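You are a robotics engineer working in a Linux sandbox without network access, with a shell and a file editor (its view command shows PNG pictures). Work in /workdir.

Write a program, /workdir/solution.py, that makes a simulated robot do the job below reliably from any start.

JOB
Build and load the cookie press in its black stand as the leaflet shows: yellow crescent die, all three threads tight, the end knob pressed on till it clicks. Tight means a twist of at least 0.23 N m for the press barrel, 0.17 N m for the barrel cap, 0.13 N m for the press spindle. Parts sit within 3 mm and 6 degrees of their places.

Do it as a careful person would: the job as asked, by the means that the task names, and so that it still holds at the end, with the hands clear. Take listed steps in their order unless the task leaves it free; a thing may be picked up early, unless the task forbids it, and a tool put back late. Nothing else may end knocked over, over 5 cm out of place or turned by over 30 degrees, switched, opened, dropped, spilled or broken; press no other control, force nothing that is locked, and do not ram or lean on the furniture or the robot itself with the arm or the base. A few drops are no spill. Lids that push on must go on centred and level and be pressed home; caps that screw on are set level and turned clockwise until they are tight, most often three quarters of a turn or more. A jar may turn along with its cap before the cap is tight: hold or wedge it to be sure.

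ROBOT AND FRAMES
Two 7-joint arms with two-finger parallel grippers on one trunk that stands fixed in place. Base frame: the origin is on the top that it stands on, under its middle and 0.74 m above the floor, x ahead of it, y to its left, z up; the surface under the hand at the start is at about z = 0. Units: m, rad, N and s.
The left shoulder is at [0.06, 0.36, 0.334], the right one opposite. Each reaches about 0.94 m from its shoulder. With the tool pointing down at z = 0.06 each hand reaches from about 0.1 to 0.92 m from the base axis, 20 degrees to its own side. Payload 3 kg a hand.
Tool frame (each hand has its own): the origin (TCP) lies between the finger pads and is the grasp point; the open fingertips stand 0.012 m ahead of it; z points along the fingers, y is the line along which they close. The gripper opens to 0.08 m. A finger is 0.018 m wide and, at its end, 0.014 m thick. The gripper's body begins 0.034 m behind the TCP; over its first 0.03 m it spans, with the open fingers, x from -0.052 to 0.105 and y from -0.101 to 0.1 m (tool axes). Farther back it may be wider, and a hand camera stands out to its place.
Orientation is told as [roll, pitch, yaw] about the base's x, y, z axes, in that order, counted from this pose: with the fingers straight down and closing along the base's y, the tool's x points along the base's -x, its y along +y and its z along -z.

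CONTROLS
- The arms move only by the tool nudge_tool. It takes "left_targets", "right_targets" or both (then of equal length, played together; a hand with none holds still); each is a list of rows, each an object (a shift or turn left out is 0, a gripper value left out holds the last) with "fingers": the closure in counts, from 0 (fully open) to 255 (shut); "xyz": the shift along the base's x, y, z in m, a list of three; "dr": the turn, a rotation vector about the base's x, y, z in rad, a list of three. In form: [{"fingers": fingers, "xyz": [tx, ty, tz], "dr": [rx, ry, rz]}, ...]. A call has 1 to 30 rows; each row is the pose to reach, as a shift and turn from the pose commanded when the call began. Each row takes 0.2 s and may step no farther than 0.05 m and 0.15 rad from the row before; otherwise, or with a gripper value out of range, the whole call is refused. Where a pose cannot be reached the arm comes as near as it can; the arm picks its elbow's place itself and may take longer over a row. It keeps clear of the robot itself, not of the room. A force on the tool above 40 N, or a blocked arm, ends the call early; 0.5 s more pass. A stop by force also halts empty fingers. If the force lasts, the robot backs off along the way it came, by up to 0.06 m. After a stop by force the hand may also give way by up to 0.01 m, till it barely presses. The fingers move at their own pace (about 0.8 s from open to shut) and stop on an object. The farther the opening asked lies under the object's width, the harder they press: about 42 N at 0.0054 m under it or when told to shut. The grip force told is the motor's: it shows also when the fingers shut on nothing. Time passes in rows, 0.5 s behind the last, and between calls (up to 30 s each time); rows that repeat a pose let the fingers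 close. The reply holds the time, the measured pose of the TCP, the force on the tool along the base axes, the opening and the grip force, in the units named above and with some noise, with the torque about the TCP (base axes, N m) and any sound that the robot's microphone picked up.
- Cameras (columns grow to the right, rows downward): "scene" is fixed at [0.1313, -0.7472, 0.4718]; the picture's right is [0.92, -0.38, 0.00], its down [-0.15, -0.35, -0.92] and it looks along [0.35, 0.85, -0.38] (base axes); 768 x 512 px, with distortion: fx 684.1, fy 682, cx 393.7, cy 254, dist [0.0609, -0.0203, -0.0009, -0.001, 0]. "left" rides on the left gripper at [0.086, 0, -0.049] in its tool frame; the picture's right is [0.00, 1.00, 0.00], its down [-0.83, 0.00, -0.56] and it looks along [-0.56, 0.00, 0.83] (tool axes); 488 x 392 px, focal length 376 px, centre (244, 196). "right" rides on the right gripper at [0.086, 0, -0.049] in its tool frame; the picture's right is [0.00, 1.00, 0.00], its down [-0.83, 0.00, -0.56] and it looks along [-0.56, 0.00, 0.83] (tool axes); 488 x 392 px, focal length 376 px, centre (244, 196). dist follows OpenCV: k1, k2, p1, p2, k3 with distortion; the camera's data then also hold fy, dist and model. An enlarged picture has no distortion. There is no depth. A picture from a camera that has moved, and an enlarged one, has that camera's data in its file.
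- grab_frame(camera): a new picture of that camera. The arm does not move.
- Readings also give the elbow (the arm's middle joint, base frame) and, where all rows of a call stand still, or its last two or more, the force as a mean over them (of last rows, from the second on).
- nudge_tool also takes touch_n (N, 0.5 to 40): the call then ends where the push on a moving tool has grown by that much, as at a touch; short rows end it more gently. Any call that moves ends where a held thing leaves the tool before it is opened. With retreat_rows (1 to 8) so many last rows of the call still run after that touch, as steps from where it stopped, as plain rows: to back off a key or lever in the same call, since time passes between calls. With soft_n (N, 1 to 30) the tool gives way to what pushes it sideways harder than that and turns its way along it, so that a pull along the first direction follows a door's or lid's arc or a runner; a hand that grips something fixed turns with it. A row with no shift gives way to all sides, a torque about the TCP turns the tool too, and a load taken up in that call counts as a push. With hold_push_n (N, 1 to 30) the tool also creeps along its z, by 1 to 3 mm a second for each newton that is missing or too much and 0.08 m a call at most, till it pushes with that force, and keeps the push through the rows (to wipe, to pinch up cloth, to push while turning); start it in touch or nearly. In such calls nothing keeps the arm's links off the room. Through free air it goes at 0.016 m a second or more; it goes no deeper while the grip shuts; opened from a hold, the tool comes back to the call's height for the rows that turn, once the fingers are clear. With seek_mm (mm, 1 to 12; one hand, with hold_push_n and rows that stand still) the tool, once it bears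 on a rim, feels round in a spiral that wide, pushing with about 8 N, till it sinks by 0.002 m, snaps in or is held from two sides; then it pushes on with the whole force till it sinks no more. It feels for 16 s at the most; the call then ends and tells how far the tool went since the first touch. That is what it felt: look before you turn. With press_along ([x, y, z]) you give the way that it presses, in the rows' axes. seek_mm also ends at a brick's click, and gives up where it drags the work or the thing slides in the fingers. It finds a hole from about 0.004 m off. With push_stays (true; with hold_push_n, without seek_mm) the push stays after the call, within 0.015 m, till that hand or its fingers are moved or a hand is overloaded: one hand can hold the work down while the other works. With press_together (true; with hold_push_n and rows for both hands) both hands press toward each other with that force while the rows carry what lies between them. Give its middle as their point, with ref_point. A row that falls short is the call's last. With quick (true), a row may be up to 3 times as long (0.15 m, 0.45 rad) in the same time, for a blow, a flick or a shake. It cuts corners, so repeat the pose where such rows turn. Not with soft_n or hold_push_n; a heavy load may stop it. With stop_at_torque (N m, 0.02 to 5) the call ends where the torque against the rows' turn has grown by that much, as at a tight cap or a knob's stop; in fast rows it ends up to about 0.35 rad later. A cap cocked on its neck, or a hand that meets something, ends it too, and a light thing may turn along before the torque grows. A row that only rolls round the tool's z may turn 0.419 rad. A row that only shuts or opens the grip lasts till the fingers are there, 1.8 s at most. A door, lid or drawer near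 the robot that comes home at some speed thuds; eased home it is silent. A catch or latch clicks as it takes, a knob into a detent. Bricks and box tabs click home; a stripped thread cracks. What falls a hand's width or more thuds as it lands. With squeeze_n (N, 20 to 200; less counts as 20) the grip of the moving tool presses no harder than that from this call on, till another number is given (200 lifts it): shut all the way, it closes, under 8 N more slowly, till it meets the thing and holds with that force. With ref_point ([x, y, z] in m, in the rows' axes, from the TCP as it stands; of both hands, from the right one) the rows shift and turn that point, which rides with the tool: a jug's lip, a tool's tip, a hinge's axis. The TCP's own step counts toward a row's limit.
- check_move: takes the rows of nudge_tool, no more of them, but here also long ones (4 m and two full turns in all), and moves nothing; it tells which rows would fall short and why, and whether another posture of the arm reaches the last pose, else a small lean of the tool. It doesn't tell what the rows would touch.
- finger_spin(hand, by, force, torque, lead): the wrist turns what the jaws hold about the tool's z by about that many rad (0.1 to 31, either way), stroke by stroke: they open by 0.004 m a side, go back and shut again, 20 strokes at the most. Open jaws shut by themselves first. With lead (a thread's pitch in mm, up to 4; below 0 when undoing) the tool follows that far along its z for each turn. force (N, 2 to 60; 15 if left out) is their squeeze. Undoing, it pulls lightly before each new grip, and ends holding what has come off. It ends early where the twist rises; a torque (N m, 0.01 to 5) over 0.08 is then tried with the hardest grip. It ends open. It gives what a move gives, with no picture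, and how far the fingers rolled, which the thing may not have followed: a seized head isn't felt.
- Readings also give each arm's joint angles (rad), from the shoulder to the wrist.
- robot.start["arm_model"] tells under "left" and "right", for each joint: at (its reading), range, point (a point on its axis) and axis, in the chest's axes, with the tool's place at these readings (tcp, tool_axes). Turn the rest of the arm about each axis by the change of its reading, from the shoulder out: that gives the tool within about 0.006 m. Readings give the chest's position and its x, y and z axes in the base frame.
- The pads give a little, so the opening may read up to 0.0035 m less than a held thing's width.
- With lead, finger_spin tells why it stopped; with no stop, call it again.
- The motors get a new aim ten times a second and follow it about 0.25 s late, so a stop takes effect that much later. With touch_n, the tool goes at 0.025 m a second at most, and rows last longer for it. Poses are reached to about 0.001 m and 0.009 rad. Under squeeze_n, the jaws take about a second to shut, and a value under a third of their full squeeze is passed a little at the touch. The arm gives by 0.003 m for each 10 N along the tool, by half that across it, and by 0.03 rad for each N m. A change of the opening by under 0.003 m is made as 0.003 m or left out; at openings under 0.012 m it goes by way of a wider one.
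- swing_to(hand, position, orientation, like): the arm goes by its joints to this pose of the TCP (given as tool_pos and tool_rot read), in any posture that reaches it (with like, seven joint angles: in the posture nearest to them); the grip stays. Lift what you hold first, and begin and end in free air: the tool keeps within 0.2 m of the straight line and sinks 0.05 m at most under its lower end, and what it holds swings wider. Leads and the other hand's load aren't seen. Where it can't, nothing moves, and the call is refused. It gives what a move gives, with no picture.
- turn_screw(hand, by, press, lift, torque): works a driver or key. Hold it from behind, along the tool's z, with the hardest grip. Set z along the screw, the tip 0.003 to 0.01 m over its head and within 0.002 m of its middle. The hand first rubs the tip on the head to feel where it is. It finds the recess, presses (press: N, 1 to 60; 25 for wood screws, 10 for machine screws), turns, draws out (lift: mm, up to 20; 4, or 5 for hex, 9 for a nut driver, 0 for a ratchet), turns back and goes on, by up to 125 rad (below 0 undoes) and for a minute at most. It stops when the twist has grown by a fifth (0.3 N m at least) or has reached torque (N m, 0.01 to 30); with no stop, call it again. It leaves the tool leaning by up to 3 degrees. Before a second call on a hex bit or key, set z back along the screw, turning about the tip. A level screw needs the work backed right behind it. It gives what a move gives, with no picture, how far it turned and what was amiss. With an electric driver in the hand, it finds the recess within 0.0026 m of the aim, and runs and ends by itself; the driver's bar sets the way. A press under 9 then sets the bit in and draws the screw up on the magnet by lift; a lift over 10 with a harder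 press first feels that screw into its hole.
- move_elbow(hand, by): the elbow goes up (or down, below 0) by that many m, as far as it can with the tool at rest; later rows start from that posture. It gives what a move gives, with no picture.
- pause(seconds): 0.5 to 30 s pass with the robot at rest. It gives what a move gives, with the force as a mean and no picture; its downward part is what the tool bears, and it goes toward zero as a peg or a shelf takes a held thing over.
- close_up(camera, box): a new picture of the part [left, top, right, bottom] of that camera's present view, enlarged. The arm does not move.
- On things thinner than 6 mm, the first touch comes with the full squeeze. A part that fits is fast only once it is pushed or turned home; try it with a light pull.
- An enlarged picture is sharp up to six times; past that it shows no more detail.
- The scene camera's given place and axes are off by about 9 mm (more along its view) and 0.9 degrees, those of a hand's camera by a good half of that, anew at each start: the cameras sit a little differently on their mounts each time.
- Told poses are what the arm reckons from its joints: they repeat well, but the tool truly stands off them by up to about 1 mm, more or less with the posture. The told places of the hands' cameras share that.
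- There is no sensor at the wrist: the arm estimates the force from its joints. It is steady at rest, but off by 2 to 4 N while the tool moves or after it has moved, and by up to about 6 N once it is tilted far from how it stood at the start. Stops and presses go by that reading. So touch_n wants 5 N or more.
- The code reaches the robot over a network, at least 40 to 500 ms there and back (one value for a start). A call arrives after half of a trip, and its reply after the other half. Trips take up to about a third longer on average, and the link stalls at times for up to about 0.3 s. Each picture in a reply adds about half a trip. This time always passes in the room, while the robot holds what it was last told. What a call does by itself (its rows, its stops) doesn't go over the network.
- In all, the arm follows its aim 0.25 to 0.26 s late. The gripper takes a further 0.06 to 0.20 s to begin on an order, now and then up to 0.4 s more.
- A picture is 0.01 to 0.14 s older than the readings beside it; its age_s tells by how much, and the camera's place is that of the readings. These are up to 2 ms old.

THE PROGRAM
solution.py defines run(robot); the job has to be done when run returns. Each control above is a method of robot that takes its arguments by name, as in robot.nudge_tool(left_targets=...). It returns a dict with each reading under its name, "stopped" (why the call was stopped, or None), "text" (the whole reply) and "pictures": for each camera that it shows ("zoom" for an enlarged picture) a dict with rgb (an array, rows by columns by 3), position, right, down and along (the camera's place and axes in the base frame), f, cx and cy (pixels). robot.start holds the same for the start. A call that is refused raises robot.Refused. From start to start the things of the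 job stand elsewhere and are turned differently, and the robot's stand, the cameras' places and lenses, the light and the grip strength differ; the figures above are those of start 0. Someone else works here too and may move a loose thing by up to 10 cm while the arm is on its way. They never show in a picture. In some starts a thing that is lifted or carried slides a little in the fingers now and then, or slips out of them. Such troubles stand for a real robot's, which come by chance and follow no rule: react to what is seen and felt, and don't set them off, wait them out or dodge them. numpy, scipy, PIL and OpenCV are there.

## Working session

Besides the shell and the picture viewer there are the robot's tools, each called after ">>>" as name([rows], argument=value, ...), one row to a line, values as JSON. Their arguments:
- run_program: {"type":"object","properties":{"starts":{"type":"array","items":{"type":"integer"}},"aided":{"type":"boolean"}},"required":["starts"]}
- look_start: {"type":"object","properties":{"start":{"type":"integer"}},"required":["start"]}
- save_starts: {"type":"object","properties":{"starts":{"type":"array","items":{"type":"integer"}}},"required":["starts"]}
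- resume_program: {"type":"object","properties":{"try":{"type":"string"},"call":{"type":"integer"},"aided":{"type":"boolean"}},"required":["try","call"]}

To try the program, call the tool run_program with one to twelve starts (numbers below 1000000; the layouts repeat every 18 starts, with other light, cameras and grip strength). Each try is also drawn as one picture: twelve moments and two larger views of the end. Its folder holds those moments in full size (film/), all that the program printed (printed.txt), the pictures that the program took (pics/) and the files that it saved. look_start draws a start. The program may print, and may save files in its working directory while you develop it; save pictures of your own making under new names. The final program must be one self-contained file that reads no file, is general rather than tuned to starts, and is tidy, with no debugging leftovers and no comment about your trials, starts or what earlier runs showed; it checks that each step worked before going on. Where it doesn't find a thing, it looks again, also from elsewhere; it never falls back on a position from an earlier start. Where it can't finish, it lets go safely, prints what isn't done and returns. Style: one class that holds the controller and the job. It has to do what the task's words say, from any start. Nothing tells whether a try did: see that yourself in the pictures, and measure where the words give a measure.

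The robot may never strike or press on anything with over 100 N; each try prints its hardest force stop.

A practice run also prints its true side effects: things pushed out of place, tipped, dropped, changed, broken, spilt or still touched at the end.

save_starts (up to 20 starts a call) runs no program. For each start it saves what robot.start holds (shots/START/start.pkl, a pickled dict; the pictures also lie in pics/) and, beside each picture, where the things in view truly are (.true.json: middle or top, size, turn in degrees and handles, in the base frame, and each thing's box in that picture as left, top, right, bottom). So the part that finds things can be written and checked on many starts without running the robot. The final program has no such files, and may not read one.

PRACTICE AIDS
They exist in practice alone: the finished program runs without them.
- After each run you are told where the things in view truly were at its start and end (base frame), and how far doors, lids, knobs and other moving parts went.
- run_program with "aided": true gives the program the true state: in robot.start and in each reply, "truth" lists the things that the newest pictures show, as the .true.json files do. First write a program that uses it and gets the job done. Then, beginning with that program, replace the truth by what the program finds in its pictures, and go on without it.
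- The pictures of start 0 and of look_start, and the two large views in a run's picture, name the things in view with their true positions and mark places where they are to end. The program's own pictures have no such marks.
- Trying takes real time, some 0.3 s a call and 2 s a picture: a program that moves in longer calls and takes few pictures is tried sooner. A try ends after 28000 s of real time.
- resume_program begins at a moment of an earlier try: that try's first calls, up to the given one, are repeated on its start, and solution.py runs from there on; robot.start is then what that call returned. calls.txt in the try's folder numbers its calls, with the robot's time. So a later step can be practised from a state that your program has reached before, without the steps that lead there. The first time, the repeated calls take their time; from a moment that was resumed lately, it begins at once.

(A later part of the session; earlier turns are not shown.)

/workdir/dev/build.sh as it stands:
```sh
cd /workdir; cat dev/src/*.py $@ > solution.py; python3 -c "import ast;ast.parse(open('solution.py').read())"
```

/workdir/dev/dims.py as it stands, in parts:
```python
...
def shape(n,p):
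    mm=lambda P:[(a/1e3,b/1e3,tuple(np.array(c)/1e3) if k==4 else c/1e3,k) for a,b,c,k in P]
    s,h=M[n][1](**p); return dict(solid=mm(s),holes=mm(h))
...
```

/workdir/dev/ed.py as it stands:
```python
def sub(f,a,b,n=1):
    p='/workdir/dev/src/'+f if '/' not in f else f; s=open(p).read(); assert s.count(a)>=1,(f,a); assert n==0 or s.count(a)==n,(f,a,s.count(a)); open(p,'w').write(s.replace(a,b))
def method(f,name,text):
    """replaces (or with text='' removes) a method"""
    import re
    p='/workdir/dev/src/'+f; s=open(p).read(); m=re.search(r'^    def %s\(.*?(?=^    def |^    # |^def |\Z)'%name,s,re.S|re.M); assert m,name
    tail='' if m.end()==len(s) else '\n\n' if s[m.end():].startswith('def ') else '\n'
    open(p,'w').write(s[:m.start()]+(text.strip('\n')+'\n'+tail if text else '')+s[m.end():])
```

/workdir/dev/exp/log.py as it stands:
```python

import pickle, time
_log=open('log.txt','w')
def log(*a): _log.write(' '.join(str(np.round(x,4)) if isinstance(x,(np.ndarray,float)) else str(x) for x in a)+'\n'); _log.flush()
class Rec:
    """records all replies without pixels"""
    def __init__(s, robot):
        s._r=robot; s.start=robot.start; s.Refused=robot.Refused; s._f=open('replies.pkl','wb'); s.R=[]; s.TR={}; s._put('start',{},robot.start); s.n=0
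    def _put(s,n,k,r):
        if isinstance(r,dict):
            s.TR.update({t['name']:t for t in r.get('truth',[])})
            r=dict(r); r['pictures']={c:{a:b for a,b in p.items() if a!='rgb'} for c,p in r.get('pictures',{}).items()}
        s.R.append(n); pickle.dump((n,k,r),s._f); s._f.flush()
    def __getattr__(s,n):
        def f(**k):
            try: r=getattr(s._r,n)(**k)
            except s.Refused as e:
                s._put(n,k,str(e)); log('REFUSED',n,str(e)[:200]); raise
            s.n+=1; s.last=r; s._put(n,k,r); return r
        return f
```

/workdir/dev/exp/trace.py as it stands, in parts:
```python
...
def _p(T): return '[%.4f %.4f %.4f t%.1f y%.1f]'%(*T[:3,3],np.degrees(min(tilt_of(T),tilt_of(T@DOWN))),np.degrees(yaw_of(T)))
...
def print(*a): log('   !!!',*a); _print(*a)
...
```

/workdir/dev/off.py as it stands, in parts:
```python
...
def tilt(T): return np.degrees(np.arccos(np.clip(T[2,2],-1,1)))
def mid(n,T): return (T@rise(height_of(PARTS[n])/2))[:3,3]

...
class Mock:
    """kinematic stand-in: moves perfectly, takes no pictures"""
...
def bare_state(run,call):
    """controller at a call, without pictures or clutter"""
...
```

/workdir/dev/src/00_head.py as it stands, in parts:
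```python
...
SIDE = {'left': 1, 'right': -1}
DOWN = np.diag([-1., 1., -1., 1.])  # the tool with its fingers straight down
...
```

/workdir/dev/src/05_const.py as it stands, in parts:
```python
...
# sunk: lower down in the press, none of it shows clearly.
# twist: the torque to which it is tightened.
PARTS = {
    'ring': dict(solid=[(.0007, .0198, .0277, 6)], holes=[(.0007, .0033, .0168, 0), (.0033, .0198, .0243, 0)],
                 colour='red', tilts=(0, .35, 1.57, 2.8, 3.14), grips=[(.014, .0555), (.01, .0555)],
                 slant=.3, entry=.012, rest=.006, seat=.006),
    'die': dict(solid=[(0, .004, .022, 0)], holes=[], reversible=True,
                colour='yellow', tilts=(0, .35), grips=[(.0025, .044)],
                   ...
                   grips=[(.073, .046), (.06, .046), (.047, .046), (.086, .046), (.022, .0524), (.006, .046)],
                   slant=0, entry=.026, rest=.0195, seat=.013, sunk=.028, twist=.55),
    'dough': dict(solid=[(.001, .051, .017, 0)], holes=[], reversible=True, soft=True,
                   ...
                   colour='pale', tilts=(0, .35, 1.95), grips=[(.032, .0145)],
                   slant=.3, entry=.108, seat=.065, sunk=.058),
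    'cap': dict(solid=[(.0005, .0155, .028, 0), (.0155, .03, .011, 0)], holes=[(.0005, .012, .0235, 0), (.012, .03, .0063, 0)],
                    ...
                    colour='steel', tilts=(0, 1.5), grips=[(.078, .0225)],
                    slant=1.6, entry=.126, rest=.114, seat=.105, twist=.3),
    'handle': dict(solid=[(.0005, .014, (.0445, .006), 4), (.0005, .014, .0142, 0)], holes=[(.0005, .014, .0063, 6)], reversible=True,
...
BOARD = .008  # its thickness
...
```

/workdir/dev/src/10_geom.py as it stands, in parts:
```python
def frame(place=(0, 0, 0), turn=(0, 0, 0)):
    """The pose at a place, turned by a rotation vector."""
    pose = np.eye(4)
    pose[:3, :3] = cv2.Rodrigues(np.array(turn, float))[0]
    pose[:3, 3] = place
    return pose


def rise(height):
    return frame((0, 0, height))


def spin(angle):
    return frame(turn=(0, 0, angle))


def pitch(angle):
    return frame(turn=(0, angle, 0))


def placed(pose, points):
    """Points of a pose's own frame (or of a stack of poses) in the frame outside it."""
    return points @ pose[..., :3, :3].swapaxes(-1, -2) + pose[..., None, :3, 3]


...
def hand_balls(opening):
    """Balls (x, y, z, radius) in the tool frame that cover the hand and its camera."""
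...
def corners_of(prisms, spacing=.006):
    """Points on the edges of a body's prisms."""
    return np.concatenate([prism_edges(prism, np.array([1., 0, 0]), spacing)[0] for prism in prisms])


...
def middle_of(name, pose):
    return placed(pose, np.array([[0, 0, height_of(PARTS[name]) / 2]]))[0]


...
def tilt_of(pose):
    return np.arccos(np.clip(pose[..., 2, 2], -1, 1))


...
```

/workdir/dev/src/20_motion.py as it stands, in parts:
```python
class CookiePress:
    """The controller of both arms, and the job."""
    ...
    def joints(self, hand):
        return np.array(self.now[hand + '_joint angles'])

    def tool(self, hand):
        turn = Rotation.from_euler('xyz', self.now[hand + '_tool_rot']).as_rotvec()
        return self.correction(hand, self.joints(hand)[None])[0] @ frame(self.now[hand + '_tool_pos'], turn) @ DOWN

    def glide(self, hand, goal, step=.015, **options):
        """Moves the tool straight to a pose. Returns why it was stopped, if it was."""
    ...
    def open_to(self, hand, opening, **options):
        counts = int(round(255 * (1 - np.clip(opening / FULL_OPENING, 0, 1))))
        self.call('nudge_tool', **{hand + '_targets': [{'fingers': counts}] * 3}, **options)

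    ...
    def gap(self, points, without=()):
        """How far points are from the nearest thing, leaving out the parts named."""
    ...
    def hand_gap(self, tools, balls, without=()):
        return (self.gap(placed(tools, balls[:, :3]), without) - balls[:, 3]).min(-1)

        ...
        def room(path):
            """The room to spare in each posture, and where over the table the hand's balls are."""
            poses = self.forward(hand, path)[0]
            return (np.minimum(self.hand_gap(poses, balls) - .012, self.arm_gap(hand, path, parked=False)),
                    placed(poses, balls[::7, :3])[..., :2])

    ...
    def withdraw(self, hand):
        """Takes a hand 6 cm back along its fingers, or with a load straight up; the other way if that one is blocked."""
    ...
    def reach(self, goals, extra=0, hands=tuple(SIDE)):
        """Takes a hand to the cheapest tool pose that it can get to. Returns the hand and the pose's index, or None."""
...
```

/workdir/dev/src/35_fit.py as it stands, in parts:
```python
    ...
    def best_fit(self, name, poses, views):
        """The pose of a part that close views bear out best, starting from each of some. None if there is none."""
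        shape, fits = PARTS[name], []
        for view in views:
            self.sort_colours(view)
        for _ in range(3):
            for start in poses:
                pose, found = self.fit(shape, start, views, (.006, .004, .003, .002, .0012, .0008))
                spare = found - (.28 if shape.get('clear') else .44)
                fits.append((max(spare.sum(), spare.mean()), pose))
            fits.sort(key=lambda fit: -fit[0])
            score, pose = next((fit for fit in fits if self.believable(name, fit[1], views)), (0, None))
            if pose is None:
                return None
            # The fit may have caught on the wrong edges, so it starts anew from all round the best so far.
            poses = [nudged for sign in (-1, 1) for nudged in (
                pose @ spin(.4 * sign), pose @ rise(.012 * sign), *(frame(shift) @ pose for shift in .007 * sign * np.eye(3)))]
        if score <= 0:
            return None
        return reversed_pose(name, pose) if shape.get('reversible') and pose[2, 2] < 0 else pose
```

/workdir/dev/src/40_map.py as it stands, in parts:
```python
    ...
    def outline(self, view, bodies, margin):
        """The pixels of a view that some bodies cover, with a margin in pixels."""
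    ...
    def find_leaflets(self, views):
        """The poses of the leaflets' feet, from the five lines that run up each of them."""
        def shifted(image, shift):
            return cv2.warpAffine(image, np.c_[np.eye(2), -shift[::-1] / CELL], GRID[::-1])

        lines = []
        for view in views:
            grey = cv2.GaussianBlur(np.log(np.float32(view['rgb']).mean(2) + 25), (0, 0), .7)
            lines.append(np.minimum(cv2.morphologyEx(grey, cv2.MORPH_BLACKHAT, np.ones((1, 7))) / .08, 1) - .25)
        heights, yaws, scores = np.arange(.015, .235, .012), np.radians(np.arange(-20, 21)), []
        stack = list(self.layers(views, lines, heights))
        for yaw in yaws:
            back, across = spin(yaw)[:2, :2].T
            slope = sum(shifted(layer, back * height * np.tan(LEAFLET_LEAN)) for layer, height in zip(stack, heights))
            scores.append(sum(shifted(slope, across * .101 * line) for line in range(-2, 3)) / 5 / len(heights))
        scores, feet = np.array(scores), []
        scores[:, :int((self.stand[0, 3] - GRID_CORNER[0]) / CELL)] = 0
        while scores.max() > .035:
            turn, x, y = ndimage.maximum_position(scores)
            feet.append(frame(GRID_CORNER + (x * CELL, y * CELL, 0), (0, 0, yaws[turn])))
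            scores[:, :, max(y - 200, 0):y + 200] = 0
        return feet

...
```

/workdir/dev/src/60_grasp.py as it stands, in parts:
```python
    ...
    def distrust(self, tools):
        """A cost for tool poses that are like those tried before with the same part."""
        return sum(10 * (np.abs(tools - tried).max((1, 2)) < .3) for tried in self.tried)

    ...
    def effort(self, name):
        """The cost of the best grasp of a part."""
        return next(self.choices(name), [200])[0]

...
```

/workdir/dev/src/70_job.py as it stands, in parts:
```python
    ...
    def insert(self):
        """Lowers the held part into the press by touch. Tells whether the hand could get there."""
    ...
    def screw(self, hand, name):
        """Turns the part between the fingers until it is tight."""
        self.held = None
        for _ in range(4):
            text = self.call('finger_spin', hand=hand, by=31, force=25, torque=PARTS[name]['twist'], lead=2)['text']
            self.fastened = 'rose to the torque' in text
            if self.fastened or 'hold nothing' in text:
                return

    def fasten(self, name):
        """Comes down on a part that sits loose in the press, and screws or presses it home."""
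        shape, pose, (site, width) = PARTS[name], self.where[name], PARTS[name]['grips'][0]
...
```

```bash
cd /workdir; python3 - <<'E'
import sys; sys.path.insert(0,'dev')
from ed import *
sub('05_const.py',"# twist: the torque to which it is tightened.\n","# twist: the torque to which it is tightened.\n# share: how much of its edges has to be found in close views, if that is more or less than usual.\n")
sub('05_const.py',"seat=.013, sunk=.028, twist=.55),","seat=.013, sunk=.028, twist=.55, share=.28),")
sub('05_const.py',"seat=.065, sunk=.058),","seat=.065, sunk=.058, share=.53),")
sub('05_const.py',"seat=.105, twist=.3),","seat=.105, twist=.3, share=.41),")
sub('35_fit.py',"spare = found - (.28 if shape.get('clear') else .44)","spare = found - shape.get('share', .44)")
sub('70_job.py',"""            self.fastened = 'rose to the torque' in text
            if self.fastened or 'hold nothing' in text:
                return
""","""            self.fastened = 'rose to the torque' in text
            if 'hold nothing' in text:
                del self.where[name]
            if self.fastened or name not in self.where:
                return
""")
E
grep -h "hold nothing" runs/0[23]*/log.txt | cut -c1-400 | head; grep -l "hold nothing" runs/*/log.txt runs/*/calls.txt 2>/dev/null | head
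```

```text
 282  629 call [0.3296 -0.0210 0.0937 t0.3 y-59.8] fingers rolled: 0.0 / strokes: 0 / stopped: the jaws are shut, and hold nothing 
runs/010_start3/log.txt
runs/025_start6/log.txt
```

```bash
cd /workdir; cat > dev/exp/drops.py <<'E'

_once=set()
_swing=CookiePress.swing
def _swing2(s,hand,joints):
    if s.held and s.held[0]==hand and s.held[1] not in _once and s.held[1] in ('die','piston','cap','spindle','handle','knob'):
        name=s.held[1]; _once.add(name)
        rng=np.random.default_rng(int(abs(s.robot.start['left_tool_pos'][0])*1e4)+len(_once))
        if name=='spindle' or rng.random()<.6:
            _swing(s,hand,s.joints(hand)+rng.uniform(.15,.8)*(joints-s.joints(hand)))
            log('   >>> dropped',name,_p(s.tool(hand)))
            s.open_to(hand,min(s.width+.02,.08)); s.open_to(hand,0)
            raise RuntimeError('injected drop')
    return _swing(s,hand,joints)
CookiePress.swing=_swing2
E
bash dev/build.sh dev/exp/log.py dev/exp/trace.py dev/exp/cases.py dev/exp/drops.py
```

```text
(no output)
```

>>> run_program(starts=[36,38,40,41], aided=true)

```text
start 36: the program ran to its end; ended at 1738 s after 655 calls; force stops 1, the hardest at 45 N; side effects: none; picture: runs/031_start36/film.png
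truly, at the start (base frame, m): nose ring middle [0.386, 0.198, 0.017], turned -91.0 degrees; crescent die middle [0.236, 0.268, 0.018], turned -80.0 degrees; dough log middle [0.337, 0.276, 0.034], turned -172.0 degrees; press piston middle [0.286, 0.015, 0.024], turned -31.0 degrees; cross handle middle [0.224, -0.14, 0.012], turned -108.0 degrees; press barrel middle [0.327, 0.362, 0.033], turned -59.0 degrees; barrel cap middle [0.362, -0.007, 0.023], turned 114.0 degrees; press spindle middle [0.36, -0.21, 0.063], turned -90.0 degrees; end knob middle [0.415, -0.22, 0.012], turned -83.0 degrees; thumb nut middle [0.46, 0.47, 0.008], turned -90.0 degrees; cookie press leaflet middle [0.574, 0.05, 0.133], turned -81.0 degrees; upper bearing block middle [0.393, 0.505, 0.019], turned -90.0 degrees; dough chute middle [0.47, 0.58, 0.017], turned -90.0 degrees; die board middle [0.281, 0.276, 0.008], turned -80.0 degrees; middle bearing block middle [0.325, 0.505, 0.021], turned -90.0 degrees; upper bearing block middle [0.393, 0.575, 0.019], turned -90.0 degrees
truly, at the end (base frame, m): nose ring middle [0.33, 0.08, 0.016], turned -29.0 degrees; dough log middle [0.33, 0.079, 0.039], turned 174.0 degrees; cross handle middle [0.33, 0.08, 0.198], turned -15.0 degrees; press barrel middle [0.33, 0.08, 0.06], turned 105.0 degrees; barrel cap middle [0.33, 0.08, 0.112], turned 118.0 degrees; press spindle middle [0.33, 0.08, 0.16], turned 165.0 degrees; end knob middle [0.33, 0.08, 0.214], turned -68.0 degrees; bridge bar middle [0.467, 0.77, 0.006], turned -90.0 degrees
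Trying again: the dough is no longer where it was
Trying again: injected drop
Trying again: injected drop
Trying again: injected drop

start 38: the program ran to its end; ended at 1521 s after 608 calls; force stops 0; side effects: none; picture: runs/031_start38/film.png
truly, at the start (base frame, m): nose ring middle [0.381, 0.237, 0.018], turned 143.0 degrees; crescent die middle [0.243, 0.293, 0.018], turned -74.0 degrees; dough log middle [0.3, 0.331, 0.034], turned 92.0 degrees; press piston middle [0.308, -0.245, 0.028], turned -141.0 degrees; cross handle middle [0.237, -0.067, 0.013], turned 37.0 degrees; press barrel middle [0.337, 0.416, 0.031], turned -52.0 degrees; barrel cap middle [0.417, -0.071, 0.023], turned 107.0 degrees; press spindle middle [0.377, -0.219, 0.063], turned -88.0 degrees; end knob middle [0.313, -0.136, 0.017], turned -68.0 degrees; thumb nut middle [0.46, 0.47, 0.008], turned -90.0 degrees; upper bearing block middle [0.393, 0.505, 0.019], turned -90.0 degrees; dough chute middle [0.47, 0.58, 0.017], turned -90.0 degrees; cookie press leaflet middle [0.599, 0.027, 0.133], turned -87.0 degrees; upper bearing block middle [0.393, 0.575, 0.019], turned -90.0 degrees; middle bearing block middle [0.325, 0.505, 0.021], turned -90.0 degrees; middle bearing block middle [0.325, 0.575, 0.021], turned -90.0 degrees
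truly, at the end (base frame, m): nose ring middle [0.33, 0.079, 0.016], turned -90.0 degrees; dough log middle [0.328, 0.079, 0.039], turned 90.0 degrees; press piston middle [0.33, 0.079, 0.085], turned -102.0 degrees; cross handle middle [0.33, 0.08, 0.198], turned 119.0 degrees; press barrel middle [0.33, 0.079, 0.06], turned -78.0 degrees; barrel cap middle [0.33, 0.079, 0.112], turned 109.0 degrees; press spindle middle [0.33, 0.079, 0.16], turned -61.0 degrees; end knob middle [0.33, 0.079, 0.214], turned -45.0 degrees; bridge bar middle [0.467, 0.77, 0.006], turned -90.0 degrees; handwheel roller middle [0.266, 1.02, 0.036], turned -90.0 degrees
Trying again: the dough is no longer where it was
Trying again: injected drop
Trying again: injected drop

start 40: the program ran to its end; ended at 2313 s after 959 calls; force stops 0; side effects: none; picture: runs/031_start40/film.png
truly, at the start (base frame, m): nose ring middle [0.351, 0.094, 0.016], turned 77.0 degrees; crescent die middle [0.218, 0.185, 0.018], turned -94.0 degrees; dough log middle [0.331, 0.185, 0.034], turned 25.0 degrees; press piston middle [0.248, -0.338, 0.028], turned -58.0 degrees; cross handle middle [0.324, -0.219, 0.015], turned 132.0 degrees; press barrel middle [0.31, 0.295, 0.03], turned 25.0 degrees; barrel cap middle [0.368, -0.111, 0.02], turned 138.0 degrees; press spindle middle [0.31, -0.31, 0.063], turned -90.0 degrees; end knob middle [0.174, -0.141, 0.009], turned 10.0 degrees; cookie press leaflet middle [0.544, -0.086, 0.133], turned -93.0 degrees; spindle board middle [0.27, -0.225, 0.019], turned -90.0 degrees; thumb nut middle [0.41, 0.37, 0.008], turned -90.0 degrees; upper bearing block middle [0.343, 0.405, 0.019], turned -90.0 degrees; die board middle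 [0.262, 0.182, 0.008], turned -94.0 degrees; dough chute middle [0.42, 0.48, 0.017], turned -90.0 degrees; star die middle [0.223, 0.27, 0.018], turned -94.0 degrees
truly, at the end (base frame, m): nose ring middle [0.28, -0.02, 0.016], turned 150.0 degrees; crescent die middle [0.28, -0.02, 0.011], turned -77.0 degrees; dough log middle [0.28, -0.019, 0.039], turned -5.0 degrees; press piston middle [0.28, -0.02, 0.085], turned -1.0 degrees; cross handle middle [0.269, -0.076, 0.007], turned 167.0 degrees; press barrel middle [0.28, -0.02, 0.06], turned 29.0 degrees; barrel cap middle [0.28, -0.02, 0.112], turned 33.0 degrees; press spindle middle [0.28, -0.02, 0.16], turned -50.0 degrees; end knob middle [0.172, -0.141, 0.009], turned 10.0 degrees; dough roller leaflet middle [0.584, 0.67, 0.133], turned -90.0 degrees
Trying again: injected drop
Trying again: injected drop
Trying again: injected drop
Trying again: injected drop
Trying again: the handle cannot be reached
Trying again: the handle cannot be reached
Trying again: the handle cannot be reached
Trying again: the handle cannot be reached
Trying again: the handle cannot be reached
Trying again: the handle cannot be reached
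Trying again: the handle cannot be reached
Trying again: the handle cannot be reached
Trying again: the handle cannot be reached
Trying again: the handle cannot be reached
Trying again: the handle cannot be reached
Trying again: the handle cannot be reached
Trying again: the handle cannot be reached
Trying again: the handle cannot be reached
Trying again: the handle cannot be reached
Trying again: the handle cannot be reached
Not done: handle, knob (the handle could not be fitted)

start 41: the program ran to its end; ended at 2220 s after 993 calls; force stops 0; side effects: none; picture: runs/031_start41/film.png
truly, at the start (base frame, m): nose ring middle [0.407, 0.252, 0.018], turned 94.0 degrees; crescent die middle [0.273, 0.298, 0.018], turned -88.0 degrees; dough log middle [0.335, 0.321, 0.034], turned -92.0 degrees; press piston middle [0.404, -0.034, 0.028], turned 12.0 degrees; cross handle middle [0.245, -0.171, 0.015], turned 146.0 degrees; press barrel middle [0.532, 0.319, 0.025], turned 155.0 degrees; barrel cap middle [0.274, -0.266, 0.02], turned -123.0 degrees; press spindle middle [0.36, -0.21, 0.063], turned -90.0 degrees; end knob middle [0.369, 0.014, 0.009], turned 150.0 degrees; cookie press leaflet middle [0.601, 0.073, 0.133], turned -82.0 degrees; thumb nut middle [0.46, 0.47, 0.008], turned -90.0 degrees; die board middle [0.318, 0.3, 0.008], turned -88.0 degrees; upper bearing block middle [0.393, 0.505, 0.019], turned -90.0 degrees; star die middle [0.269, 0.383, 0.018], turned -88.0 degrees; flower die middle [0.276, 0.214, 0.018], turned -88.0 degrees; middle bearing block middle [0.325, 0.505, 0.021], turned -90.0 degrees
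truly, at the end (base frame, m): nose ring middle [0.33, 0.08, 0.016], turned 150.0 degrees; crescent die middle [0.33, 0.08, 0.011], turned -47.0 degrees; dough log middle [0.329, 0.082, 0.039], turned -96.0 degrees; press piston middle [0.329, 0.08, 0.085], turned 9.0 degrees; cross handle middle [0.33, 0.08, 0.198], turned 177.0 degrees; press barrel middle [0.33, 0.08, 0.06], turned -108.0 degrees; barrel cap middle [0.33, 0.08, 0.112], turned -151.0 degrees; press spindle middle [0.33, 0.08, 0.16], turned 118.0 degrees; end knob middle [0.342, 0.025, 0.01], turned 86.0 degrees; bridge bar middle [0.467, 0.77, 0.006], turned -90.0 degrees; handwheel roller middle [0.266, 1.02, 0.036], turned -90.0 degrees
Trying again: the cap is no longer where it was
Trying again: injected drop
Trying again: injected drop
Trying again: the spindle did not go in
Trying again: injected drop
Trying again: injected drop
Trying again: the knob cannot be reached
Trying again: the knob cannot be reached
Trying again: the knob cannot be reached
Trying again: the knob cannot be reached
Trying again: the knob cannot be reached
Trying again: the knob cannot be reached
Trying again: the knob cannot be reached
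Trying again: the knob cannot be reached
Trying again: the knob cannot be reached
Trying again: the knob cannot be reached
Trying again: the knob cannot be reached
Trying again: the knob cannot be reached
Trying again: the knob cannot be reached
Trying again: the knob cannot be reached
Trying again: the knob cannot be reached
Trying again: the knob cannot be reached
Trying again: the knob cannot be reached
Trying again: the knob cannot be reached
Trying again: the knob cannot be reached
Not done: knob (the knob could not be fitted)
```

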